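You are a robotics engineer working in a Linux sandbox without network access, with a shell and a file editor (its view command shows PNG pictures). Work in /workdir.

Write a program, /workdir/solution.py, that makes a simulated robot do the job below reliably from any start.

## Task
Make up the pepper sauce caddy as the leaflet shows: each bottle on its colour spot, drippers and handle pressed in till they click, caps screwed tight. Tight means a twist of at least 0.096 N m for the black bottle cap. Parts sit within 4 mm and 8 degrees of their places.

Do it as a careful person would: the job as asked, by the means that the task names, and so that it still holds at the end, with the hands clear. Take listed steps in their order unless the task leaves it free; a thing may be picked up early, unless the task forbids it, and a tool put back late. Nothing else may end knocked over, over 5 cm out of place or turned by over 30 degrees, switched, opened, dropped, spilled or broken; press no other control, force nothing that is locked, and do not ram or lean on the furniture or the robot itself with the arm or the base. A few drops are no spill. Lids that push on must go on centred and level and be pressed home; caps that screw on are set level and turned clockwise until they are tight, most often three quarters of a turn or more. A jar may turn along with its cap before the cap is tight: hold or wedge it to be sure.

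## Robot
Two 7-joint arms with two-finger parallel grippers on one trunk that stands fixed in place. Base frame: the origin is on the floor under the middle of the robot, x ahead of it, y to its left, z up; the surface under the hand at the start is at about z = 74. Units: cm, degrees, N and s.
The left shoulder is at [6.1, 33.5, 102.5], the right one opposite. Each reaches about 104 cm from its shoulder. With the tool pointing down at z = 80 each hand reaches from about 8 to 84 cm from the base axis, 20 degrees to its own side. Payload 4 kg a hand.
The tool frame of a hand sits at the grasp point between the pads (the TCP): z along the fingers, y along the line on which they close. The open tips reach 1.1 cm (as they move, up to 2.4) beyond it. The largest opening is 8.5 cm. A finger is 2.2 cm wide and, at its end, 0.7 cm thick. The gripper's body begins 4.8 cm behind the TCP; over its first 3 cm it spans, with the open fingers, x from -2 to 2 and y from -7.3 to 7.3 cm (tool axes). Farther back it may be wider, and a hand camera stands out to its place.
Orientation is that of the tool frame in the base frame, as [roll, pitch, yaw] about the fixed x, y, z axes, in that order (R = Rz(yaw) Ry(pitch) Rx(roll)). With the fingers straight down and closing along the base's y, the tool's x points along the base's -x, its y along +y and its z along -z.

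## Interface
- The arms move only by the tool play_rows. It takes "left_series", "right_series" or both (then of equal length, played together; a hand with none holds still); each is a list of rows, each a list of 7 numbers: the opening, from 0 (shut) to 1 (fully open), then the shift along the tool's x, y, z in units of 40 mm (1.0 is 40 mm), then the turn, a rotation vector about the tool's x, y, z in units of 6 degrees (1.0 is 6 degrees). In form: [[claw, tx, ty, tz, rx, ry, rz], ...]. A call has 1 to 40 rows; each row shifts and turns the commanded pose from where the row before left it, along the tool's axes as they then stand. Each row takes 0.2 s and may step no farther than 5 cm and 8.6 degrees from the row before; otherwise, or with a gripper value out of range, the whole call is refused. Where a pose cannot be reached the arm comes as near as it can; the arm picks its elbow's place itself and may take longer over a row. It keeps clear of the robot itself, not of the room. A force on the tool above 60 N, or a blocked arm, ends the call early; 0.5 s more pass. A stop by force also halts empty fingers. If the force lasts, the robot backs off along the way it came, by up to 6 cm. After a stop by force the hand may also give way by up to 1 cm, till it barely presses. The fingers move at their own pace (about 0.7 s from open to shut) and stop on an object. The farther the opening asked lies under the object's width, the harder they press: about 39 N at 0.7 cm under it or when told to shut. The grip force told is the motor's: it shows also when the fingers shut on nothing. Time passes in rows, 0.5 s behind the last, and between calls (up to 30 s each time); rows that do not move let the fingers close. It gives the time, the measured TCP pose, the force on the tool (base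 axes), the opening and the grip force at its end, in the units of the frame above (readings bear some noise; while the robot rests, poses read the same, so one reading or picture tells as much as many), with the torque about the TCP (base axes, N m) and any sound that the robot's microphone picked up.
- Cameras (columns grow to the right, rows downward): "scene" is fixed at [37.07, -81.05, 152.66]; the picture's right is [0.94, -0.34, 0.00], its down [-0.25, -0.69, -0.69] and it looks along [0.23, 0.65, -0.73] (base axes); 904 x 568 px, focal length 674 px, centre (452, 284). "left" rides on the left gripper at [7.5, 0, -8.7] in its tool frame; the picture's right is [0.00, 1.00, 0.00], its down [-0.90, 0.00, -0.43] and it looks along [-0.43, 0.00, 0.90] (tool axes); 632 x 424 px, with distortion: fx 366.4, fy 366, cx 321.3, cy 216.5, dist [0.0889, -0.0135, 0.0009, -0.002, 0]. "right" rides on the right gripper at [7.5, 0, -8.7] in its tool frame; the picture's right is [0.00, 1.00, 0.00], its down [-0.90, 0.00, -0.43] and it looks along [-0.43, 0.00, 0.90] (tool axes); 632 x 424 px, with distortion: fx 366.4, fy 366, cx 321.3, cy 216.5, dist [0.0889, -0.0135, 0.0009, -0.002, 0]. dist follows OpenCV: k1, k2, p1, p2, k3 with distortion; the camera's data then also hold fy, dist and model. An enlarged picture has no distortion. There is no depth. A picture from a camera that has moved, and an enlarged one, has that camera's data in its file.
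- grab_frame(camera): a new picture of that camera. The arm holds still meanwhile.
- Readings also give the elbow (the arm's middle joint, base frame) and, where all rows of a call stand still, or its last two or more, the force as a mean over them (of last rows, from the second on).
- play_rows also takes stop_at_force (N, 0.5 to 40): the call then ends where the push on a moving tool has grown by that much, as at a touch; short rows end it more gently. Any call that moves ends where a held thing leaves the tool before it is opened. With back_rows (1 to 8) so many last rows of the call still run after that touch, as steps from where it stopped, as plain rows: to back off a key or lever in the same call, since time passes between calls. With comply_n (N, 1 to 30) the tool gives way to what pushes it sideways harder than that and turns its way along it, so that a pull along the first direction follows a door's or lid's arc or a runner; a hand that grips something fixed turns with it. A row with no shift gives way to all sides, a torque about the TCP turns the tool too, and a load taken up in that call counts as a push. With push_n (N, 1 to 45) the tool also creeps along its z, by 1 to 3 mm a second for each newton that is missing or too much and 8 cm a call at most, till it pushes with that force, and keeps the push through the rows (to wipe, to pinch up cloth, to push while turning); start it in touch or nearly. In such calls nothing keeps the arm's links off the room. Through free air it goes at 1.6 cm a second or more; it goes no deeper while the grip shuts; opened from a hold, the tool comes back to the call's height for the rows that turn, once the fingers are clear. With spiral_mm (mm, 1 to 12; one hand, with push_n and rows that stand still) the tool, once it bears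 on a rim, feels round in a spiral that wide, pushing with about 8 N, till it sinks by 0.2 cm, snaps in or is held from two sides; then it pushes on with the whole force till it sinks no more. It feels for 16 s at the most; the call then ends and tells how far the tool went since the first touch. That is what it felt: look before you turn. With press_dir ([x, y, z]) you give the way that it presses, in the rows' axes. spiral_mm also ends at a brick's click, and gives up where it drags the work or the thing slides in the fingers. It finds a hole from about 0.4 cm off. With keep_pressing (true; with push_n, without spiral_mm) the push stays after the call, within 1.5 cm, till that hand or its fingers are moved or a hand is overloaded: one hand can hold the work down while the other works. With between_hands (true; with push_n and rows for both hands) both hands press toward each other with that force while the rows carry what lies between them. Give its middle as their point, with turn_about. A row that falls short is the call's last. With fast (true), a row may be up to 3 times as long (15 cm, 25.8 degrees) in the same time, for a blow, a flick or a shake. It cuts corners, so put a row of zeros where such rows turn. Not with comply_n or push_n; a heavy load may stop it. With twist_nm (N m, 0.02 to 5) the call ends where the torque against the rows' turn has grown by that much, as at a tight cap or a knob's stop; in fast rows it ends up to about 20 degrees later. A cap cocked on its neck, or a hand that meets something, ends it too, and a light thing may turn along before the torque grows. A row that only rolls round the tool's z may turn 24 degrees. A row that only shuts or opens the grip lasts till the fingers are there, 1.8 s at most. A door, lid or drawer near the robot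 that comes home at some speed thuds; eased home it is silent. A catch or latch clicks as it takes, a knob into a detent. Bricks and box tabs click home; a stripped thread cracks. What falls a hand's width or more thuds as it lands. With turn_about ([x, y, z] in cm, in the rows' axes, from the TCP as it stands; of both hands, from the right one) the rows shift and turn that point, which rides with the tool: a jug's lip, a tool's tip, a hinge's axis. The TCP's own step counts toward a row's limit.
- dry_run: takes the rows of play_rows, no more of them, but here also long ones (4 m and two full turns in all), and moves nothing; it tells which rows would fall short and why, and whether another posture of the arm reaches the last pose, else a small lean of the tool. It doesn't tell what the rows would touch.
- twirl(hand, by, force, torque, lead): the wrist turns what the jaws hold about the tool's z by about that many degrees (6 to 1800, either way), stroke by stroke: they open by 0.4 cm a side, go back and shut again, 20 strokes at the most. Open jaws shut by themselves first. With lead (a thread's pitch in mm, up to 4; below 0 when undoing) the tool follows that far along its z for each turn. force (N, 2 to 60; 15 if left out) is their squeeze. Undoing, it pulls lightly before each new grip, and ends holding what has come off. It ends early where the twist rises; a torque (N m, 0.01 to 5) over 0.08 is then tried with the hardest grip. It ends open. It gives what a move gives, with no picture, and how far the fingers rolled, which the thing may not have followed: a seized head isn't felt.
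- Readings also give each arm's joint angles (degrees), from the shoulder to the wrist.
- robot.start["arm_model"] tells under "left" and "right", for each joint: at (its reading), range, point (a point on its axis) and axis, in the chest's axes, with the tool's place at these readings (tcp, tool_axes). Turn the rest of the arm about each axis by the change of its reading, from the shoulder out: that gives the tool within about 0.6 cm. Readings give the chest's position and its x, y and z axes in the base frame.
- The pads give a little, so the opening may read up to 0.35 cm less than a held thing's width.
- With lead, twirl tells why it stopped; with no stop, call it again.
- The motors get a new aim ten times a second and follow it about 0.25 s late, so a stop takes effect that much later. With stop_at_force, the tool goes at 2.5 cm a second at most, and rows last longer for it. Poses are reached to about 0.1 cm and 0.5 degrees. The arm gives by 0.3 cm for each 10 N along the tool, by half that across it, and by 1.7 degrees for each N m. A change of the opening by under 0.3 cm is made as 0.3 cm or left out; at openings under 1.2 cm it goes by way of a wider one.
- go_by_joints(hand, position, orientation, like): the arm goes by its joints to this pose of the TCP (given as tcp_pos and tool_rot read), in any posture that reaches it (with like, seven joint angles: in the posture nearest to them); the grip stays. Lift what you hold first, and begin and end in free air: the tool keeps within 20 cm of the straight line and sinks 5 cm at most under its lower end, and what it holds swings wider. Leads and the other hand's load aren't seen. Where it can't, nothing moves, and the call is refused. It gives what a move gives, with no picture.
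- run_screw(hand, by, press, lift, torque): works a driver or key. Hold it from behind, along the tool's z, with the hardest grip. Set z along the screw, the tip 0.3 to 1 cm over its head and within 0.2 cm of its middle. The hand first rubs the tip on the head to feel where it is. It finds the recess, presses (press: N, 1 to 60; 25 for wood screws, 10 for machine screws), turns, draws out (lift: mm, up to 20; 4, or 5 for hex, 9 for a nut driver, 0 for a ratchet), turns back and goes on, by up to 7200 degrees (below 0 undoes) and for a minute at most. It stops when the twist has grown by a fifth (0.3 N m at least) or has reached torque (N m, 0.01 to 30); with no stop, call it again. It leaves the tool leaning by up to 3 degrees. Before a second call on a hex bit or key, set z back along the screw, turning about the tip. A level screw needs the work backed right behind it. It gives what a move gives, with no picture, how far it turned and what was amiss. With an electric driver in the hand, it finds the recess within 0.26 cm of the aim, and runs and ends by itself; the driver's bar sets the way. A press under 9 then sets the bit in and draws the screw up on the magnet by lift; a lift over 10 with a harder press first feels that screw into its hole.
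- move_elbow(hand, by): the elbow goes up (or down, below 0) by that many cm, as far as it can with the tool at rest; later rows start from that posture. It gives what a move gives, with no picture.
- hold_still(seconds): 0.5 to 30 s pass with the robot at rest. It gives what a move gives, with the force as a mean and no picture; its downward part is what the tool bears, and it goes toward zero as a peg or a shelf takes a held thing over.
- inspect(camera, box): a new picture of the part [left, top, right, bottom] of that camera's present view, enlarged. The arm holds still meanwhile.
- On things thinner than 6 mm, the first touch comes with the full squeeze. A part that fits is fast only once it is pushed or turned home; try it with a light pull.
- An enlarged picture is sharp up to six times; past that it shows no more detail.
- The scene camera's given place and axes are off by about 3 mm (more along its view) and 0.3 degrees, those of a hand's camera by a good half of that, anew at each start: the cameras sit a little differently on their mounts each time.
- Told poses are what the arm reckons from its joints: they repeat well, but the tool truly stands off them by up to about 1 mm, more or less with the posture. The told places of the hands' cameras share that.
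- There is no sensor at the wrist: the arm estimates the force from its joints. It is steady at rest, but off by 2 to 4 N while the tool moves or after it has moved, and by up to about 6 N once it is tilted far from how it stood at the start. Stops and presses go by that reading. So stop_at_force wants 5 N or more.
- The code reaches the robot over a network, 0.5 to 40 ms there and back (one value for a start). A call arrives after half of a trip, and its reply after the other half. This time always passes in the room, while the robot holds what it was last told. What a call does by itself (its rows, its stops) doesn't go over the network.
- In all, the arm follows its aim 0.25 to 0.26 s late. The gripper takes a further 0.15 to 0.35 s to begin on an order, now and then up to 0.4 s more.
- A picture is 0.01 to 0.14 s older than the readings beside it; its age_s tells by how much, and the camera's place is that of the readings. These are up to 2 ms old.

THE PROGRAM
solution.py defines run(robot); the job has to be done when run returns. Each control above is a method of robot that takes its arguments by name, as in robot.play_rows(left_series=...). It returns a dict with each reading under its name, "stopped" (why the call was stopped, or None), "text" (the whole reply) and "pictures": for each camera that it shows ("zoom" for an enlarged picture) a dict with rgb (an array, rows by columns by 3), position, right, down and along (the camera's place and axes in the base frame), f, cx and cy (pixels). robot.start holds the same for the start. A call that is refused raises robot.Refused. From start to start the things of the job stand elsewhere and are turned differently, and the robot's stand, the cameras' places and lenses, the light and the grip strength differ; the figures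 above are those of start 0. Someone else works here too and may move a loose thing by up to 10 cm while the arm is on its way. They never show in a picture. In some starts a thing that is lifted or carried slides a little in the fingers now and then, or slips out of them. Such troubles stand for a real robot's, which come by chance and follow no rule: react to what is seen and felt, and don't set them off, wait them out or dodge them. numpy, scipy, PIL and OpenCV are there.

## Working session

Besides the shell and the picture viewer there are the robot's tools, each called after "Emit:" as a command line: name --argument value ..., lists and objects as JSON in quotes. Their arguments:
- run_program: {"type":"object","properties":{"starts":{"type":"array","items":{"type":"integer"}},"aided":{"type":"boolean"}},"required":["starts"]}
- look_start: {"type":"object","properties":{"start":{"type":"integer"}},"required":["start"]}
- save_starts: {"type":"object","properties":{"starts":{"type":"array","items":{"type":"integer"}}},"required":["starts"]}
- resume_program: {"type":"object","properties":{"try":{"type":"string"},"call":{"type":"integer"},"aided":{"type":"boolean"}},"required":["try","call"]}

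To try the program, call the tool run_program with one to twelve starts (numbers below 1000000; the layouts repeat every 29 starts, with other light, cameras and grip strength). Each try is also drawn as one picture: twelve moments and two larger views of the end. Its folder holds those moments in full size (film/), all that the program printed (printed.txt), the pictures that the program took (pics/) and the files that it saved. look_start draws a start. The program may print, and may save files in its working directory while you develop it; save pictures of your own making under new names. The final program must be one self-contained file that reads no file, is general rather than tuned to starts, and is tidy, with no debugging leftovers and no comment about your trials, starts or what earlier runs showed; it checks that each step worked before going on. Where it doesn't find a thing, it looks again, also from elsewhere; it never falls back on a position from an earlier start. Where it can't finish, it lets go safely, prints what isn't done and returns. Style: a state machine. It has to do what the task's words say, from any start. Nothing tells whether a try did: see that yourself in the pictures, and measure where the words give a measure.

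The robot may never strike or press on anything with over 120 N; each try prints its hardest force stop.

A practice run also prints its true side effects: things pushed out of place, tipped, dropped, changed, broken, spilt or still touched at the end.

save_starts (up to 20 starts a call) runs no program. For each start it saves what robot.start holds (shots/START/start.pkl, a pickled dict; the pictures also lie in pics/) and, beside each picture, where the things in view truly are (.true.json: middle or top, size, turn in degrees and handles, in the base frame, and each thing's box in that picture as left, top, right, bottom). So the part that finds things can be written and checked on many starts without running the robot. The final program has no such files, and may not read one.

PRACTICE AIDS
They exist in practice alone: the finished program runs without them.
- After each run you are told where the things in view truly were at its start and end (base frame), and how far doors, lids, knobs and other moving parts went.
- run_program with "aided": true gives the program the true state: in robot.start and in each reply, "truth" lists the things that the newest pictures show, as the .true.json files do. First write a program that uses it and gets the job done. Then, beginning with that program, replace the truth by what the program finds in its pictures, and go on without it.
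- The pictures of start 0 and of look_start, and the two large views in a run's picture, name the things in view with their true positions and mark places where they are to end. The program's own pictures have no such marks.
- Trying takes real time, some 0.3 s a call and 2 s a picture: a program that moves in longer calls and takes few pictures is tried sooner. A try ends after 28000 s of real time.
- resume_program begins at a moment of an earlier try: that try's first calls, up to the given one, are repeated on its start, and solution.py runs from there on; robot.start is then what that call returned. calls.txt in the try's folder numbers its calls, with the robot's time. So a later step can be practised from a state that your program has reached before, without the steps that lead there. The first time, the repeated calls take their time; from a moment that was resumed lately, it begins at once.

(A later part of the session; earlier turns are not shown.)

```bash
cd /workdir; cat src/h_job.py
```

```text
# ----------------------------------------------------------------------------
# The job as a state machine
# ----------------------------------------------------------------------------

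# Views of the table for the left hand (mirrored for the right): x, y, the tool's yaw and pitch, distance.
SIDE_VIEWS = ((58, 30, 40, 0, 48), (72, 30, 180, 36, 46), (52, 40, -70, 0, 42))
MIDDLE_VIEWS = ((76, -4, 150, 40, 46), (60, 2, 20, 0, 48))
PARKED = (47, 53, -50, 0, 42)
VIEW_CHANGES = ((0, 0, 0, 0, 0), (-6, 8, -25, 0, 2), (-3, -8, 20, 0, -4))
# Where a part bears on the rim, the next tries go aside by these steps: toward the camera, across, and turned.
ASIDE = ((0, 0, 0), (0, 0, 0), (1, 0, 0), (-1, 0, 0), (0, 1, 0), (0, -1, 0), (0, 0, 1), (0, 0, -1),
         (2, 0, 0), (-2, 0, 0), (1, 1, 0), (-1, -1, 0), (1, -1, 0), (-1, 1, 0))
TIGHT, FIRM = 0.17, 0.27    # N m: a twist that proves a cap tight though the reading is rough, and the most to use
PATIENCE = 14               # troubles and detours for one step


class Missing(Trouble):
    def __init__(self, thing):
        super().__init__(f"the {thing.kind.name} is not where it was")
        self.thing = thing


class Step:
    """One part to be put into its seat on a base or, without a base, onto a free place of the table.

    Heights over the seat: at entry the two meet, from gap above that the hand aims, and at slack the part
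    counts as in. A step that is given its part is a detour, which only makes that part fit to be taken;
    it may leave the part lying, as rest says."""

    def __init__(self, name, kind, base=None, seat=None, entry=0.0, gap=2.5, slack=0.35, part=None, rest=None):
        self.name, self.kind, self.base, self.seat = name, kind, base, seat
        self.entry, self.gap, self.slack = entry, gap, slack
        self.part, self.is_detour = part, part is not None
        self.rest, self.misses = rest, 0


class Job:
    """Each state is a method that returns the next one.

    A Trouble, or pictures from which nothing can be reckoned, lead to the state recover."""

    def __init__(self, robot):
        self.arms = [Arm(robot, side) for side in ("right", "left")]
        self.first_views = [arm.calibrate() for arm in self.arms]
        self.things, self.steps, self.undone, self.lost = [], [], [], []
        self.failed_grasps, self.tried_seats = [], []
        self.grasp = self.seat = None
        self.has_aimed = False
        self.troubles = self.searches = self.clicks = self.rounds = 0

    def run(self):
        state = self.survey
        while state:
            try:
                state = state()
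            except (Trouble, ValueError, cv2.error) as trouble:
                state = self.recover(trouble)

    # Helpers: what is where

    @property
    def step(self):
        return self.steps[0]

    @property
    def rack(self):
        return self.all_of(RACK)[0]

    def all_of(self, kind):
        return [thing for thing in self.things if thing.kind is kind]

    def obstacles(self, *but):
        return [thing for thing in self.things if not isinstance(thing.carrier, Arm) and thing not in but]

    def seat_pose(self):
        return self.step.base.pose @ self.seat if self.step.base else self.seat

    def tool_over_seat(self, height):
        return shift(z=height) @ self.seat_pose() @ inverse(self.step.part.local)

    def has_clicked(self):
        return self.grasp.arm.clicks > self.clicks

    def height_left(self):
        """How far the highest point of the part's foot is over its seat."""
        part = self.step.part
        return (apply(part.pose, part.kind.foot) - apply(self.seat_pose(), part.kind.foot))[:, 2].max()

    def hover_height(self, seat):
        """How high over its seat the part is clear of all things, whichever way it is a little off."""
        step = self.step
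        if not step.base:
            return step.gap
        height = 13.0 if step.kind is HANDLE and not step.is_detour else step.entry + step.gap
        while height < 16 and part_clearance(step.kind, shift(z=height) @ seat, self.obstacles(step.part)) < 1.4:
            height += 0.5
        return height

    # Helpers: moving

    def travel(self, arm, goal):
        path = route(arm, goal, self.obstacles())
        if not arm.can_follow(path):
            raise Blocked(f"the way is out of the {arm.side} arm's reach")
        arm.go(path)

    def take_post(self, arm, post):
        x, y, yaw, pitch, distance = post
        pose = viewpoint(arm, (x, arm.outward * y, TABLE), upright(arm.outward * yaw, pitch), distance)
        if arm.joints[1] < 0:
            arm.unwind(pose)
        self.travel(arm, pose)

    def use(self, arm):
        if arm is not self.arm:
            self.take_post(self.arm, PARKED)
            self.arm = arm

    def descend(self, slowly_from, beyond):
        """Lowers the part till it touches, but no farther than that beyond its seat."""
        start, left = self.arm.aim, self.height_left()
        near, end = (shift(z=-way) @ start for way in (max(0.0, left - slowly_from), left + beyond))
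        self.arm.follow(line(start, near, 0.35) + line(near, end, 0.1), stop_at_force=9)

    def let_go(self):
        """Leaves the part in its seat."""
        self.step.part.put(self.seat_pose(), self.step.base)
        self.arm.held = None
        self.arm.set_opening(self.grasp.width + LET_GO)

    # Helpers: looking

    def look_round(self, change):
        """Pictures of the whole table from both hands."""
        views = []
        for arm, posts in zip(self.arms, (SIDE_VIEWS, MIDDLE_VIEWS[::-1] + SIDE_VIEWS[1::-1] + SIDE_VIEWS[2:])):
            self.use(arm)
            for post in posts:
                self.take_post(arm, np.add(post, change))
                views.append(arm.look())
        return views

    def sight(self, thing, spread, points=None):
        """Looks closely at a thing; gives the support and its pose. spread is the doubt in level axes."""
        arm, pose = self.arm, thing.pose
        if points is None:
            points = thing.kind.outline
        view = arm.look(np.vstack([apply(pose, points) + aside for aside in circle(2.5 * spread[0], 0, 4)]))
        view.blockers += [(other.kind.shape, other.pose, 0.05) for other in self.obstacles(thing)
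                          if apart(other.pose, pose) < 25]
        axes = pose if thing.stands() else shift(*thing.middle)

        def fit(change, doubt=0.05):
            def pose_of(n):
                return axes @ change @ nudge(n) @ inverse(axes) @ pose
            numbers, support, _ = fit_edges([view], thing.kind.shape, pose_of, spread)
            return support - doubt, pose_of(numbers)

        fits = [fit(np.eye(4), 0.0)]
        if fits[0][0] < 0.65:
            changes = [shift(*aside) for aside in circle(2.5 * spread[0], 0, 6)]
            changes += [turn(z=times * spread[5]) for times in (-3, 3, -6, 6) if thing.kind.period]
            fits += map(fit, changes)
        support, found = max(fits, key=lambda pair: pair[0])
        return support, found if thing.stands() else told_by_slot([view], thing.kind, found)

    def view_of_load(self):
        """A picture of the held part, with all poses in the tool's frame."""
        arm, part = self.arm, self.arm.held
        view = arm.look(np.vstack([apply(part.pose, part.kind.outline) + aside for aside in circle(0.7, 0, 4)]))
        view.blockers = view.blockers[:1] + [(other.kind.shape, other.pose, 0.05) for other in self.obstacles()
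                                             if apart(other.pose, part.pose) < 15]
        return view.seen_from(arm.pose)

    def sight_load(self, widely=True):
        """Looks how the held part sits in the fingers, in which it may have slid or swung by its weight.

        The handle's posts are faint against the caddy, so it is looked at from several heights on the way down.
        A divider is seen edge-on, so the picture has to speak clearly for a change."""
        arm, part = self.arm, self.arm.held
        views, pads = [self.view_of_load()], shift(z=finger_tip(arm.width) - 0.7)
        by_the_post = part.kind is HANDLE and self.grasp.width < 1.4
        twist = 3.0 if by_the_post else {0: 0.01, 90: 2.0}.get(part.kind.period, 0.4)

        def fit(local, wide=1, roll=0.4, doubt=0.0):
            pivot = shift(*(inverse(local) @ pads)[:3, 3])

            def local_of(n):
                return pads @ nudge([*n[:5], 0]) @ inverse(pads) @ local @ pivot @ turn(z=n[5]) @ inverse(pivot)
            spread = [0.12 * wide, 0.07, 0.1 * wide, roll, 1.2 * wide, twist]
            numbers, support, _ = fit_edges(views, part.kind.shape, local_of, spread)
            return support - 0.01 * (wide - 1) - doubt, local_of(numbers)

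        fits = [fit(part.local)]
        if widely and part.kind is HANDLE and not by_the_post:
            for _ in range(0 if self.step.is_detour else 2):
                arm.move(shift(z=-2.5) @ arm.aim)
                views.append(self.view_of_load())
            fits = [fit(part.local @ shift(z=BAR) @ turn(x=roll) @ shift(z=-BAR), wide, 0.8)
                    for roll in np.arange(-9, 10, 1.5) for wide in (1, 3)]
        elif widely:
            down = -arm.pose[2, :3]
            lever = np.cross(apply(part.local, part.kind.middle) - pads[:3, 3], down)[1]
            swings = np.sign(lever) * np.arange(0, 20 if abs(lever) > 1 else 1, 4)
            fits += [fit(shift(*drop * down) @ pads @ turn(y=swing) @ inverse(pads) @ part.local, doubt=0.04)
                     for drop in (0, 0.4, 0.8, 1.2) for swing in swings]
        if widely:
            fits += [fit(best_of(fits), wide) for wide in (4, 9)]
        best = fit(best_of(fits))
        return fits[0] if part.kind in DIVIDERS and best[0] < fits[0][0] + 0.09 else best

    def measure_load(self, widely=True):
        support, local = self.sight_load(widely)
        if support < 0.4:
            raise Trouble(f"the {self.arm.held.kind.name} is not plain to see in the fingers")
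        self.arm.held.local = local

    def measure_base(self):
        """Looks where the seat is now; a bottle with its dripper in is told by the dripper.

        On a detour the fingers may hide the rack, and its holes are then felt for where they were last seen."""
        step = self.step
        target, points = step.base, None
        if step.kind is CAP:
            target, = [thing for thing in self.all_of(DRIPPER) if thing.carrier is step.base]
        if step.kind is DRIPPER:
            points = np.vstack([circle(1.6, MOUTH), circle(1.6, COLLAR)])
        support, pose = self.sight(target, [0.15, 0.15, 0.06, 0.01, 0.01, 1.0], points)
        if support < 0.5 and step.is_detour:
            return
        if support < 0.5:
            support, pose = self.sight(target, [0.6, 0.6, 0.06, 0.01, 0.01, 4.0], points)
        if support < 0.45:
            raise Missing(step.base.carrier or step.base)
        step.base.put(pose if target is step.base else pose @ inverse(target.local), step.base.carrier)

    # Helpers: choosing

    def levers(self):
        """The hands and grips that can turn the part further up from how the step lays it."""
        step, homes = self.step, self.rack.pose @ IN_RACK[HANDLE] @ HANDLE.turns
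        return [(arm, lever) for arm in self.arms for lever in (step.rest.levers if step.rest else ())
                if step.kind is not HANDLE or arm.strain(homes @ lever.pose).min() < np.inf]

    def seats(self):
        """The poses in which the step may leave its part, and their costs."""
        step, others = self.step, self.obstacles(self.step.part)
        if step.base:
            return step.base.pose @ step.seat @ step.kind.turns, np.zeros(len(step.kind.turns))
        if step.kind is CADDY:
            return places_for_caddy(step.part, self.arms, others)
        return places_for_part(step.part, step.rest, self.levers(), self.arms, others, self.tried_seats)

    def choose(self, grasps, is_held=False):
        """Chooses among grasps, and how the part is to be left. Tells whether any will do."""
        step, choice, (seats, costs) = self.step, {}, self.seats()
        hover = shift(z=self.hover_height(seats[0]))

        @functools.cache
        def onward_cost(i):
            grasps = [Grasp(arm, Thing(step.kind, seats[i]), lever) for arm, lever in self.levers()]
            return cheapest(grasps, lambda grasp: grasp.arm.strain(seats[i] @ grasp.grip) / 2,
                            lambda grasp: grasp.crowding(self.obstacles(step.part)))[1]

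        def first_cost(grasp):
            arm = grasp.arm
            change = 1.0 if arm is not self.arm else abs(arm.spin_to(grasp.ways()[0][0])) / 500
            return (grasp.strain() + change + apart(grasp.thing.pose, seats[costs.argmin()]) / 30
                    + 10 * sum(grasp.is_like(other) for other in self.failed_grasps))

        def further_cost(grasp):
            arm, cost = grasp.arm, 0 if is_held else grasp.crowding(self.obstacles())
            turned = min(step.kind.turns if step.rest else [np.eye(4)], key=lambda t: (seats[0] @ t @ grasp.grip)[2, 2])
            tools, others = seats @ (turned @ grasp.grip), self.obstacles(grasp.thing, step.base)
            if cost == np.inf or tools[0, 2, 2] > -0.4:
                return np.inf
            strains = (costs + np.maximum(arm.strain(tools), arm.strain(hover @ tools))
                       + abs(arm.posture(tools)[4] - arm.posture(grasp.thing.pose @ grasp.grip)[4]) / 500)

            def crowded(i):
                poses = tools[i], hover @ tools[i], tools[i] @ shift(z=-STANDOFF)
                here = crowding(min(hand_clearance(pose, grasp.width + LET_GO, others) for pose in poses)) / 2
                looks_away = step.base is not None and (tools[i] @ arm.camera)[2, 2] > -0.4
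                return here + onward_cost(i) if step.rest and here < np.inf else here + 10 * looks_away

            ranks = np.unique(np.geomspace(1, len(seats), 48).round()).astype(int) - 1
            best, more = cheapest(np.argsort(strains)[ranks], strains.__getitem__, crowded)
            choice[grasp] = seats[best or 0] @ turned
            return cost + more + grasp.slant(choice[grasp])

        grasp, _ = cheapest(grasps, (lambda _: 0) if is_held else first_cost, further_cost)
        if grasp:
            self.grasp, step.part = grasp, grasp.thing
            self.seat = inverse(step.base.pose) @ choice[grasp] if step.base else choice[grasp]
        return grasp is not None

    def grasps_of(self, parts):
        return [Grasp(arm, part, grip) for part in parts for grip in part.grips() for arm in self.arms]

    def plan_detour(self, part, grasps, is_held=False):
        """Puts a step first that sets a part down to be taken afresh: as it stood at first if that can be done,
        else as little fallen as can be."""
        detours = [Step("set down", part.kind, part=part, rest=rest) for rest in (None, *part.kind.rests)]
        if part.kind is HANDLE:
< truncated lines 308-372 >
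...idth + SPARE
        self.travel(self.arm, self.grasp.ways()[0][0])
        yaw = min(8.0, 12 / part.kind.radius) if part.kind.period else 0.01
        spread = [0.3, 0.3, 0.06, 1.5 if part.carrier else 0.01, 0.01, yaw]
        support, pose = self.sight(part, spread if part.stands() else [0.25, 0.25, 0.06, 1.0, 1.0, 2.0])
        if support < (0.45 if part.stands() else 0.35):
            raise Missing(part)
        is_flipped = pose[:3, 2] @ part.pose[:3, 2] < 0
        part.put(pose, part.carrier)
        return self.resume if is_flipped else self.take

    def take(self):
        arm, part, width = self.arm, self.step.part, self.grasp.width
        way_in, way_out = self.grasp.ways()
        arm.settle(way_in[0], np.zeros((1, 3)), 0.12)
        if not arm.follow(through(way_in, 0.5), stop_at_force=12):
            if norm(arm.pose[:3, 3] - way_in[-1][:3, 3]) > 0.4:
                raise Trouble(f"the fingers met something on their way to the {part.kind.name}")
            arm.move(shift(z=0.15) @ arm.pose)
        arm.set_opening(width - 0.8)
        if abs(arm.width - width) > 0.35:
            raise Trouble(f"the fingers closed to {arm.width:.1f} cm on the {part.kind.name}")
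        part.carrier, part.local, arm.held, arm.held_width = arm, inverse(self.grasp.grip), part, width
        arm.go(through([arm.aim] + way_out, 0.6))
        return self.carry

    def carry(self):
        self.rounds, self.clicks, self.has_aimed = 0, self.grasp.arm.clicks, True
        self.travel(self.arm, self.tool_over_seat(self.hover_height(self.seat_pose())))
        return self.aim

    def aim(self):
        """Looks at the held part and at its seat, and again from nearer where the first look was from afar."""
        arm, step = self.arm, self.step
        self.measure_load()
        if not step.base:
            return self.set_down
        if step.kind in DIVIDERS and norm(rotation_vector(step.part.local @ self.grasp.grip)) > 6:
            raise Trouble(f"the {step.kind.name} has swung in the fingers")
        self.measure_base()
        near, height = step.entry + step.gap, self.height_left()
        if height > near + 2:
            arm.go(through([arm.aim, self.tool_over_seat(height), self.tool_over_seat(near)], 1.5), stop_at_force=12)
            self.measure_load(widely=False)
            self.measure_base()
        return self.enter

    def enter(self):
        """Feels the part's foot past the rim."""
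        arm, step = self.arm, self.step
        along, across, turned = 0.07 * np.array(ASIDE[step.misses % len(ASIDE)])
        pivot = shift(*self.seat_pose()[:3, 3]) @ turn(z=heading(arm.aim))
        aside = pivot @ shift(along, across) @ turn(z=np.degrees(turned / max(step.kind.radius, 3))) @ inverse(pivot)
        arm.settle(aside @ self.tool_over_seat(step.entry + 0.3), apply(step.part.local, step.kind.foot))
        is_free = arm.follow(line(arm.aim, shift(z=-1.1) @ arm.aim, 0.1), stop_at_force=7)
        if step.kind.radius > 4:
            if not is_free:
                return self.miss
            self.measure_load(widely=step.kind is not HANDLE)
        return self.lower if self.height_left() < step.entry - 0.3 else self.miss

    def lower(self):
        step = self.step
        self.descend(step.slack + 0.2, 0.35)
        if self.height_left() > step.slack:
            return self.miss
        if step.is_detour:
            return self.release
        return {DRIPPER: self.press, HANDLE: self.push_home, CAP: self.screw}.get(step.kind, self.release)

    def set_down(self):
        step = self.step
        self.arm.settle(self.tool_over_seat(step.gap), apply(step.part.local, step.kind.outline), 0.08)
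        self.descend(0.8, 1.0)
        self.tried_seats.append(self.seat)
        return self.release

    def miss(self):
        """Lifts the part off the rim for another try; now and then it is to be taken afresh."""
        step = self.step
        step.misses += 1
        self.arm.move(shift(z=self.hover_height(self.seat_pose()) - self.height_left()) @ self.arm.pose, 1.0)
        if step.misses % (3 if step.kind in DIVIDERS else 7) == 0:
            raise Trouble(f"the {step.kind.name} does not go in")
        return self.aim

    def press(self):
        """Presses the held part in till it clicks."""
        for force in (22, 30):
            self.arm.push_down(force)
            if self.has_clicked():
                return self.release
        return self.push_home

    def push_home(self):
        """Lets go of the part and presses on its top with shut fingers till it clicks."""
        arm, step = self.arm, self.step
        self.let_go()
        arm.move(arm.aim @ shift(z=-4.5), 1.5)
        arm.set_opening(0)
        yaw, top = split(arm.aim)[1], step.kind.height + (0.3 if step.kind is HANDLE else 0)
        for along, force in ((0, 40), (-5.5, 40), (5.5, 40), (0, 45)) if step.kind is HANDLE else ((0, 40),):
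            point = shift(*apply(step.part.pose, (along, 0, top)))
            pose = min((point @ upright(yaw, pitch, roll) @ shift(z=-finger_tip(1.1))
                        for pitch in (0, -10, 10) for roll in (0, -10, 10)), key=lambda p: arm.strain(p) + lean(p) / 5)
            arm.move(shift(z=1.5) @ pose, 2.0)
            arm.follow(line(arm.aim, shift(z=-0.5) @ pose, 0.25), stop_at_force=8)
            arm.push_down(force)
            arm.move(shift(z=1.5) @ pose, 1.0)
            if along > 0 and self.has_clicked():
                break
        if not self.has_clicked():
            self.undone.append(f"{step.name} (no click was heard)")
        arm.opening = 5.0
        self.travel(arm, self.seat_pose() @ self.grasp.grip @ shift(z=-STANDOFF))
        return self.check

    def screw(self):
        """Lets the cap settle on its thread and sets the hand upright round it."""
        arm, cap = self.arm, self.step.part
        self.let_go()
        arm.move(shift(*cap.pose[:3, 3] + 1.7 * Z) @ upright(split(arm.pose)[1]) @ shift(z=-finger_tip(CAP_WIDTH)), 1)
        return self.run_down

    def run_down(self):
        arm = self.arm
        arm.call("twirl", hand=arm.side, by=900, force=20, torque=0.06, lead=2.5)
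        arm.aim, arm.opening = arm.pose, arm.width
        return self.tighten

    def tighten(self):
        """Turns the cap on with the hardest grip while the cell holds the bottle, then sets the bottle square."""
        arm, twists = self.arm, [0.0]
        arm.set_opening(0)
        idle = arm.twist
        while len(twists) < 6 or len(twists) < 9 and sorted(twists)[-2] < FIRM:
            arm.follow([arm.aim @ turn(z=angle) for angle in (2, 4, 4, 4)])
            twists.append(arm.twist - idle)
        arm.follow([arm.aim @ turn(z=-angle) for angle in (2, 4, 6, 8)])
        self.rounds += 1
        if sorted(twists)[-2] < TIGHT:
            if self.rounds < 4:
                return self.screw
            self.undone.append(f"{self.step.name} (it did not come tight)")
        return self.release

    def release(self):
        self.let_go()
        self.arm.move(self.arm.aim @ shift(z=-STANDOFF), 1.5)
        return self.check

    def check(self):
        step = self.step
        support, pose = self.sight(step.part, [0.12, 0.12, 0.15, 0.5, 0.5, 1.0])
        if support < 0.4 or norm(pose[:3, 3] - step.part.pose[:3, 3]) > 0.6:
            raise Trouble(f"the {step.kind.name} does not sit in its place")
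        return self.next_step

    def next_step(self):
        if not self.steps.pop(0).is_detour:
            self.troubles, self.searches, self.failed_grasps, self.tried_seats = 0, 0, [], []
        return self.plan

    def finish(self):
        self.take_post(self.arm, PARKED)
        return self.report

    def report(self):
        left = self.undone + [step.name for step in self.steps if not step.is_detour]
        for name in left if self.things else ["all of it, as not all things were found"]:
            print("Not done:", name)

    # States: after a trouble

    def recover(self, trouble):
        """Decides what to do about a trouble; moves nothing."""
        arm = self.arm
        print("Trouble:", trouble)
        self.troubles += 1
        for each in self.arms:
            each.aim = each.pose
        has_slipped = arm.has_lost_load()
        if has_slipped:
            arm.held.put(arm.held.pose, None)
            arm.held = None
        if self.troubles > PATIENCE + 2 or not self.steps and self.things:
            return self.report
        if self.troubles > (PATIENCE if self.things else 3):
            return self.give_up
        if not self.things:
            return self.survey
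        part = self.step.part
        if arm.held:
            self.lost = [trouble.thing] if isinstance(trouble, Missing) else []
            return self.lift_clear
        if not has_slipped and not isinstance(trouble, Missing) and self.grasp:
            self.failed_grasps.append(self.grasp)
        self.lost = [thing for thing in self.things if thing.carrier is None and part.rests_on(thing)
                     and thing is not part] + [part]
        return self.back_off

    def lift_clear(self):
        """Lifts the held part clear; then looks for its lost base, or sets the part down to take it afresh."""
        arm = self.arm
        ways = [line(arm.aim, pose, 1.0) for pose in (shift(z=4) @ arm.aim, arm.aim @ shift(z=-4))]
        way = max(ways, key=lambda way: round(min(1, *(clearance(arm, pose, self.obstacles()) for pose in way))))
        arm.withdraw(way[-1])
        if self.lost:
            return self.search
        if self.step.is_detour:
            self.tried_seats.append(self.seat_pose())
            self.steps.pop(0)
        self.failed_grasps.append(self.grasp)
        if not self.plan_detour(arm.held, [self.grasp], True) and not self.choose([self.grasp], True):
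            raise Trouble(f"no place to set the {arm.held.kind.name} down")
        return self.carry

    def back_off(self):
        arm = self.arm
        arm.set_opening(max(arm.width, self.grasp.width + LET_GO) if self.grasp else arm.width)
        if hand_clearance(arm.pose, arm.opening, self.things) < 3:
            arm.withdraw(arm.aim @ shift(z=-STANDOFF))
        return self.search

    def search(self):
        """Looks from several sides for things that were moved or have fallen; then over the whole table."""
        arm, views = self.arm, []
        self.searches += 1
        if not arm.held:
            arm.opening = FULL_OPENING
        if self.searches % 4 or arm.held:
            aside = circle(5, 0, 5)[2 * self.searches % 5] * (self.searches > 1)
            hands = [arm] + [other for other in self.arms if other is not arm and not arm.held]
            for hand, pose in lookouts(hands, [*self.lost[-1].middle[:2], TABLE] + aside, self.obstacles(*self.lost)):
                with contextlib.suppress(Blocked):
                    self.use(hand)
                    self.travel(hand, pose)
                    views.append(hand.look())
                if len(views) == 4:
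                    break
        if len(views) < 2:
            views += self.look_round(VIEW_CHANGES[self.searches // 4 % 3]) if not arm.held else [arm.look()]
        for first, lost in enumerate(self.lost):
            known = [thing for thing in self.obstacles() if not any(map(thing.rests_on, self.lost[first:]))]
            self.relocate(lost, Lookout(views, known, "dark wood" if lost.kind is SHORT else "solid"))
        return self.carry if arm.held else self.resume

    def relocate(self, lost, lookout):
        """Notes where a lost thing is now, and whether that is its place in the rack or the step's seat."""
        kind, step = lost.kind, self.step
        homes = [(self.rack, self.rack.pose @ IN_RACK[kind] @ shift(z=1) @ turn(x=tilt) @ shift(z=-1), 3.0, 0.5)
                 for tilt in ((0, -7, 7) if kind is HANDLE else (0,)) if kind in IN_RACK]
        if lost is step.part and step.base and not step.is_detour and self.has_aimed:
            homes.append((step.base, self.seat_pose(), 0.5, step.slack + 0.2))
        pose = lookout.locate(lost, [home[1] for home in homes]) if kind.rests else lookout.find(kind)
        if pose is None:
            raise Missing(lost)
        if not kind.rests:
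            pose = pose @ turn(z=180 * round(wrap(heading(lost.pose) - heading(pose)) / 180))
        lost.put(pose, None)
        homes.sort(key=lambda home: norm(apply(home[1], kind.middle) - lost.middle))
        homes.append((None, shift(*pose[:2, 3], TABLE) @ turn(z=heading(pose)), 0.5, 0.3))
        for base, seat, along, up in homes:
            if lost.sits_in(seat, along, up):
                lost.put(seat @ shift((inverse(seat) @ pose)[0, 3] if base is self.rack else 0), base)
                break

    def resume(self):
        """Goes on with the step; a part that is in its seat already is only fastened."""
        arm, step = self.arm, self.step
        if step.is_detour:
            self.steps.pop(0)
        if step.is_detour or not step.base or step.part.carrier is not step.base:
            return self.plan
        if step.kind not in (DRIPPER, CAP, HANDLE) or step.kind is not CAP and self.has_clicked():
            return self.next_step
        self.use(self.grasp.arm)
        arm, grip = self.arm, step.part.pose @ self.grasp.grip
        arm.opening = self.grasp.width + LET_GO
        self.travel(arm, grip @ shift(z=-STANDOFF))
        arm.move(shift(z=1.0) @ grip, 0.5, stop_at_force=12)
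        return self.screw if step.kind is CAP else self.push_home

    def drag(self):
        """Presses shut fingers on a part that cannot be gripped where it lies, and draws it into the open."""
        part = self.step.part
        arm, pose, way = plan_drag(part, self.arms, self.obstacles(part))
        self.use(arm)
        arm.set_opening(0)
        self.travel(arm, shift(z=1.5) @ pose)
        arm.follow(line(arm.aim, shift(z=-2.5) @ pose, 0.2), stop_at_force=6)
        arm.bear_down(8, [arm.aim] * 3 + line(arm.aim, shift(*way) @ arm.aim, 0.3))
        arm.ease_off(8)
        arm.move(shift(z=4.0) @ arm.aim, 1.5)
        swept = np.linspace(0, way, 9)[:, None] + apply(part.pose, part.kind.skin)
        self.lost = [thing for thing in self.obstacles(part)
                     if thing.carrier is None and gaps(swept, [thing], 1).min() < 0.5] + [part]
        part.put(shift(*way) @ part.pose, None)
        return self.search

    def give_up(self):
        """Lowers what is held till it touches, lets go, and takes the hand away."""
        arm = self.arm
        if arm.held:
            drop = apply(arm.held.pose, arm.held.kind.outline)[:, 2].min() - TABLE + 0.5
            arm.follow(line(arm.aim, shift(z=-drop) @ arm.aim, 0.5), stop_at_force=8)
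            arm.held.put(arm.held.pose, None)
            arm.held = None
            arm.set_opening(arm.width + LET_GO)
            arm.withdraw(arm.aim @ shift(z=-STANDOFF))
        return self.finish


def run(robot):
    Job(robot).run()
```

```bash
cd /workdir; sed -n 300,378p src/h_job.py; sed -n 76,140p runs/025_start146/log.txt | cut -c1-260
```

```text
    def grasps_of(self, parts):
        return [Grasp(arm, part, grip) for part in parts for grip in part.grips() for arm in self.arms]

    def plan_detour(self, part, grasps, is_held=False):
        """Puts a step first that sets a part down to be taken afresh: as it stood at first if that can be done,
        else as little fallen as can be."""
        detours = [Step("set down", part.kind, part=part, rest=rest) for rest in (None, *part.kind.rests)]
        if part.kind is HANDLE:
            detours[0] = Step("put back", HANDLE, self.rack, IN_RACK[HANDLE], 2.0, 1.5, 0.6, part)
        for detour in detours:
            self.steps.insert(0, detour)
            if self.choose(grasps, is_held):
                return True
            self.steps.pop(0)
        return False

    # States: the plain course of the job

    def survey(self):
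        """Finds all things and lists the steps of the leaflet."""
        survey, things = Survey(self.first_views + self.look_round(VIEW_CHANGES[self.troubles % 3])), []
        self.first_views = []
        for kind in [LEAFLET, CADDY, RACK, STRIP, *list(BOTTLES.values())[::-1]] + [CAP] * 4 + [DRIPPER] * 4:
            pose = survey.find(kind)
            if pose is None:
                raise Trouble(f"no {kind.name} in sight")
            found = [Thing(kind, pose)]
            if kind is RACK:
                found += [Thing(part, home, found[0]) for part, home in IN_RACK.items()]
            for thing in found:
                survey.explain(thing)
            things += found
        caddy = things[1]
        spots, floor = survey.spots(caddy), shift(z=FLOOR)
        self.things, self.troubles = things, 0
        bottles = [self.all_of(BOTTLES[colour])[0] for colour in COLOURS]
        if max(norm(caddy.pose[:2, 3] - arm.shoulder[:2]) for arm in self.arms) > EASY_REACH:
            self.steps.append(Step("caddy brought nearer", CADDY))
        self.steps += [Step("long divider", LONG, caddy, floor, RIM - FLOOR, 2.0),
                       Step("short divider", SHORT, caddy, floor @ turn(z=90), RIM - FLOOR, 2.0)]
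        self.steps += [Step(colour + " bottle", BOTTLES[colour], caddy, shift(*spots[colour]), RIM - FLOOR, 2.0)
                       for colour in COLOURS]
        self.steps += [Step("dripper of the " + bottle.kind.name, DRIPPER, bottle, shift(z=MOUTH - PLUG),
                            PLUG, 3.0, 0.45) for bottle in bottles]
        self.steps += [Step("cap of the " + bottle.kind.name, CAP, bottle, shift(z=COLLAR + 0.1), 2.4, 4.5, 1.8)
                       for bottle in bottles]
        self.steps.append(Step("handle", HANDLE, caddy, floor, SOCKET_TOP - FLOOR, 1.0, 0.6))
        return self.plan

    def plan(self):
        """Chooses the part, the hand and the grip; a part that has fallen or is hard to take is set down first."""
        if not self.steps:
            return self.finish
        step, self.has_aimed = self.step, False
        parts = [t for t in self.all_of(step.kind) if t.carrier is None or t.carrier.kind is RACK]
        step.part = parts[0]
        if self.choose(self.grasps_of([part for part in parts if part.stands()])):
            return self.approach
        self.troubles += 1
        for part in parts if self.troubles <= PATIENCE else ():
            grasps = [grasp for grasp in self.grasps_of([part])
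                      if grasp.strain() < np.inf and grasp.crowding(self.obstacles()) < np.inf]
            if grasps and self.plan_detour(part, grasps):
                return self.approach
        if self.troubles <= PATIENCE and apply(step.part.pose, step.kind.outline)[:, 2].max() < TABLE + 7:
            return self.drag
        raise Trouble(f"no clear grip on the {step.kind.name}")

    def approach(self):
        """Brings the hand over the part and looks where it is now."""
        part = self.step.part
        self.use(self.grasp.arm)
        self.arm.opening = self.grasp.width + SPARE
        self.travel(self.arm, self.grasp.ways()[0][0])
        yaw = min(8.0, 12 / part.kind.radius) if part.kind.period else 0.01
        spread = [0.3, 0.3, 0.06, 1.5 if part.carrier else 0.01, 0.01, yaw]
        support, pose = self.sight(part, spread if part.stands() else [0.25, 0.25, 0.06, 1.0, 1.0, 2.0])
        if support < (0.45 if part.stands() else 0.35):
            raise Missing(part)
[216 327s] plan == dripper of the green bottle: right lean 0 at [ 60.23 -52.01]
[219 332s]    #37 see dripper sup 0.77 [-0.08 -0.13 -0.03  0.   -0.    0.  ] true white dri d[0.04 0.14 0.03] yaw-18 tilt0
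[223 339s] take w 2.04 g 37.3 F [-0.8 -1.7 -2.8]
[225 342s]      play_rows {} off [  9.5  -35.98   0.09] F [ 0.2 -2.8 -1.3] T [ 0.48 -0.03  0.06] w 0.92 | stopped in row 8 (right hand): the held thing left the tool; the commanded pose is now the measured one | heard: thud
[225 342s] TROUBLE the dripper slipped out of the fingers 
[239 365s]     locate 0.00 0.11 0.12 0.12 0.12 0.13 0.13 0.12 0.12 0.13 0.13 0.12 0.12 0.13 0.13 0.13 0.13 0.12 0.13 0.16 0.13 0.13
[239 365s] search found dripper at [ 54.03 -55.82  75.19] up [-0.17  0.03 -0.98] true white dri d[ 0.07  0.22 -0.09] tilt90
[239 365s] plan == dripper of the green bottle: right lean 0 at [ 71.97 -51.57]
[242 376s]    #38 see dripper sup 0.82 [-0.06 -0.02 -0.01 -0.    0.    0.  ] true white dri d[0.09 0.09 0.01] yaw-34 tilt0
[246 384s] take w 2.07 g 37.5 F [ 0.1 -1.3  0.4]
[249 389s]    #39 load dripper sup 0.81 [ 0.02  0.09 -0.05 -0.12  0.96 -0.  ] true white dri d[ 0.05  0.12 -0.06] yaw-34 tilt1
[250 389s]    #40 see green bottle sup 0.73 [ 0.14  0.09  0.02  0.    0.   -1.86] true green sau d[0.07 0.07 0.02] yaw1 tilt0
[253 394s] enter left [ 0.06 -0.02  0.15 -0.33 -0.2   0.05] misses 0
[254 397s]      play_rows {'stop_at_force': 9} off [0.03 0.02 0.61] F [ 0.1 -2.   3. ] T [0.47 0.06 0.16] w 2.07 | stopped in row 7 (right hand): the force on the tool changed by as much as was asked; the commanded pose now lies on the row's line, as far along
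[254 397s] lower left [ 0.07 -0.02  0.16 -0.3  -0.11 -0.05] misses 0
[255 399s]      play_rows {'push_n': 22.0, 'keep_pressing': True} off [ 0.01  0.   -0.12] F [-3.4 -3.8 22.6] T [0.19 0.27 0.37] w 2.07 | None | heard: snap
[256 400s] press left [-0.01  0.01  0.05 -0.33 -0.2   0.05] misses 0
[259 403s]    #41 see dripper sup 0.77 [-0.06  0.05  0.02 -0.07 -0.01 -0.  ] true white dri d[ 0.05  0.17 -0.01] yaw-33 tilt0
[259 403s] plan == dripper of the yellow bottle: right lean 20 at [ 84.68 -42.43]
[262 408s]    #42 see dripper sup 0.87 [ 0.04 -0.09 -0.01 -0.   -0.    0.  ] true white dri d[-0.02  0.13  0.01] yaw29 tilt0
[266 416s] take w 2.07 g 37.9 F [-2.  -2.2 -0.6]
[269 422s]    #43 load dripper sup 0.65 [0.04 0.18 0.01 0.14 0.59 0.  ] true white dri d[-0.01  0.2   0.03] yaw29 tilt1
[270 422s]    #44 see yellow bottle sup 0.76 [ 0.19  0.21  0.01  0.    0.   -0.05] true yellow sa d[-0.05  0.22  0.02] yaw1 tilt0
[277 430s] enter left [ 0.03  0.04  0.1  -0.22 -0.25 -0.  ] misses 0
[278 432s] lower left [ 0.08  0.03  0.06 -0.27 -0.44 -0.1 ] misses 0
[279 434s]      play_rows {'push_n': 22.0, 'keep_pressing': True} off [0.03 0.05 0.46] F [-3.9 -2.4 21.3] T [-0.19 -0.18  0.15] w 2.07 | None | heard: snap
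[280 435s] press left [ 0.05  0.02 -0.03 -0.17 -0.05 -0.1 ] misses 0
[283 438s]    #45 see dripper sup 0.82 [-0.05  0.05 -0.02 -0.03  0.03  0.  ] true white dri d[-0.01  0.17  0.04] yaw28 tilt0
[283 438s] plan == set down: right lean 35 at [ 54.09 -55.65] -> [ 54.6  -43.96  75.  ] up [-0.97  0.26  0.  ] lean 45
[286 446s]    #46 see dripper sup 0.26 [ 0.19  0.12 -0.04  0.58  0.53  0.22] true white dri d[-0.19 -0.06 -2.48] yaw-5 tilt90
[286 446s] TROUBLE the dripper is not where it was 
[299 472s]     locate 0.12 0.13 0.13 0.13 0.13 0.14 0.13 0.14 0.13 0.14 0.12 0.13 0.13 0.13 0.13 0.12 0.12 0.14 0.19 0.14 0.14
[299 472s] search found dripper at [ 54.05 -55.68  75.2 ] up [ 0.24  0.15 -0.96] true white dri d[ 0.05  0.08 -0.1 ] tilt90
[299 472s] plan == set down: right lean 31 at [ 53.81 -55.53] -> [ 60.  -46.2  75. ] up [0.5  0.87 0.  ] lean 45
[302 486s]    #47 see dripper sup 0.23 [ 0.15  0.15  0.1  -0.23  0.18  0.06] true white dri d[ 0.12  0.1  -2.43] yaw-35 tilt90
[302 486s] TROUBLE the dripper is not where it was 
[315 510s]     locate 0.11 0.13 0.12 0.13 0.13 0.12 0.13 0.12 0.12 0.14 0.13 0.13 0.14 0.13 0.12 0.13 0.12 0.14 0.19 0.13 0.14
[315 510s] search found dripper at [ 54.08 -55.7   75.23] up [-0.01 -0.17 -0.98] true white dri d[ 0.02  0.1  -0.13] tilt90
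[315 510s] plan == set down: right lean 39 at [ 53.93 -55.62] -> [ 60.  -46.2  75. ] up [ 0.71 -0.71  0.  ] lean 45
[318 525s]    #48 see dripper sup 0.22 [ 0.28 -0.19  0.05  0.44 -0.17 -0.07] true white dri d[ 0.14  0.36 -2.5 ] yaw-5 tilt90
[318 525s] TROUBLE the dripper is not where it was 
[331 549s]     locate 0.12 0.15 0.14 0.14 0.14 0.13 0.14 0.14 0.13 0.15 0.15 0.12 0.14 0.14 0.13 0.13 0.14 0.15 0.19 0.15 0.15
[331 549s] search found dripper at [ 54.03 -55.72  75.19] up [-0.3  -0.09 -0.95] true white dri d[ 0.07  0.12 -0.09] tilt90
[331 549s] plan == set down: right lean 28 at [ 53.81 -55.5 ] -> [ 60.  -46.2  75. ] up [-0.87 -0.5   0.  ] lean 45
[334 560s]    #49 see dripper sup 0.24 [-0.11  0.03  0.05 -0.59 -0.49 -0.49] true white dri d[ 0.17 -0.07 -2.42] yaw-6 tilt90
[334 560s] TROUBLE the dripper is not where it was 
[363 617s]     locate 0.11 0.13 0.12 0.11 0.11 0.11 0.11 0.12 0.12 0.12 0.11 0.11 0.12 0.11 0.12 0.11 0.11 0.13 0.16 0.12 0.12
[363 617s] search found dripper at [ 54.12 -55.58  75.18] up [ 0.37  0.01 -0.93] true white dri d[-0.02 -0.02 -0.08] tilt90
[363 617s] plan == set down: right lean 38 at [ 54.31 -55.27] -> [ 60.  -43.8  75. ] up [1. 0. 0.] lean 30
[368 635s]    #50 see dripper sup 0.25 [ 0.15  0.03  0.08 -0.25 -0.3   0.19] true white dri d[-0.1  -0.2  -2.38] yaw-5 tilt90
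[368 635s] TROUBLE the dripper is not where it was 
[381 656s]     locate 0.12 0.14 0.14 0.15 0.15 0.14 0.14 0.14 0.15 0.14 0.13 0.12 0.13 0.15 0.14 0.11 0.13 0.15 0.20 0.14 0.14
[381 656s] search found dripper at [ 54.02 -55.74  75.16] up [ 0.15  0.19 -0.97] true white dri d[ 0.08  0.14 -0.06] tilt90
[381 656s] plan == set down: right lean 32 at [ 53.87 -55.55] -> [ 60.  -46.2  75. ] up [0.26 0.97 0.  ] lean 45
[384 672s]    #51 see dripper sup 0.20 [ 0.04  0.14  0.04 -0.28 -0.02  0.12] true white dri d[ 0.18  0.09 -2.42] yaw-35 tilt90
[384 672s] TROUBLE the dripper is not where it was 
[397 695s]     locate 0.13 0.14 0.14 0.13 0.14 0.13 0.14 0.12 0.14 0.13 0.14 0.12 0.14 0.13 0.13 0.14 0.13 0.14 0.18 0.14 0.14
[397 695s] search found dripper at [ 54.07 -55.68  75.23] up [ 0.03 -0.3  -0.95] true white dri d[ 0.03  0.08 -0.13] tilt90
[397 695s] plan == set down: right lean 30 at [ 53.82 -55.5 ] -> [ 60.  -46.2  75. ] up [ 0.5  -0.87  0.  ] lean 45
[400 710s]    #52 see dripper sup 0.24 [ 0.05 -0.18  0.09  0.23  0.13  0.07] true white dri d[ 0.13  0.04 -2.46] yaw-5 tilt90
[400 710s] TROUBLE the dripper is not where it was 
[413 732s]     locate 0.10 0.11 0.11 0.12 0.11 0.12 0.12 0.12 0.12 0.11 0.11 0.12 0.12 0.11 0.11 0.12 0.12 0.13 0.17 0.12 0.12
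[413 732s] search found dripper at [ 54.07 -55.72  75.18] up [-0.3   0.   -0.95] true white dri d[ 0.03  0.12 -0.08] tilt90
[413 732s] TROUBLE no clear grip on the dripper 
[415 746s] finish 
```

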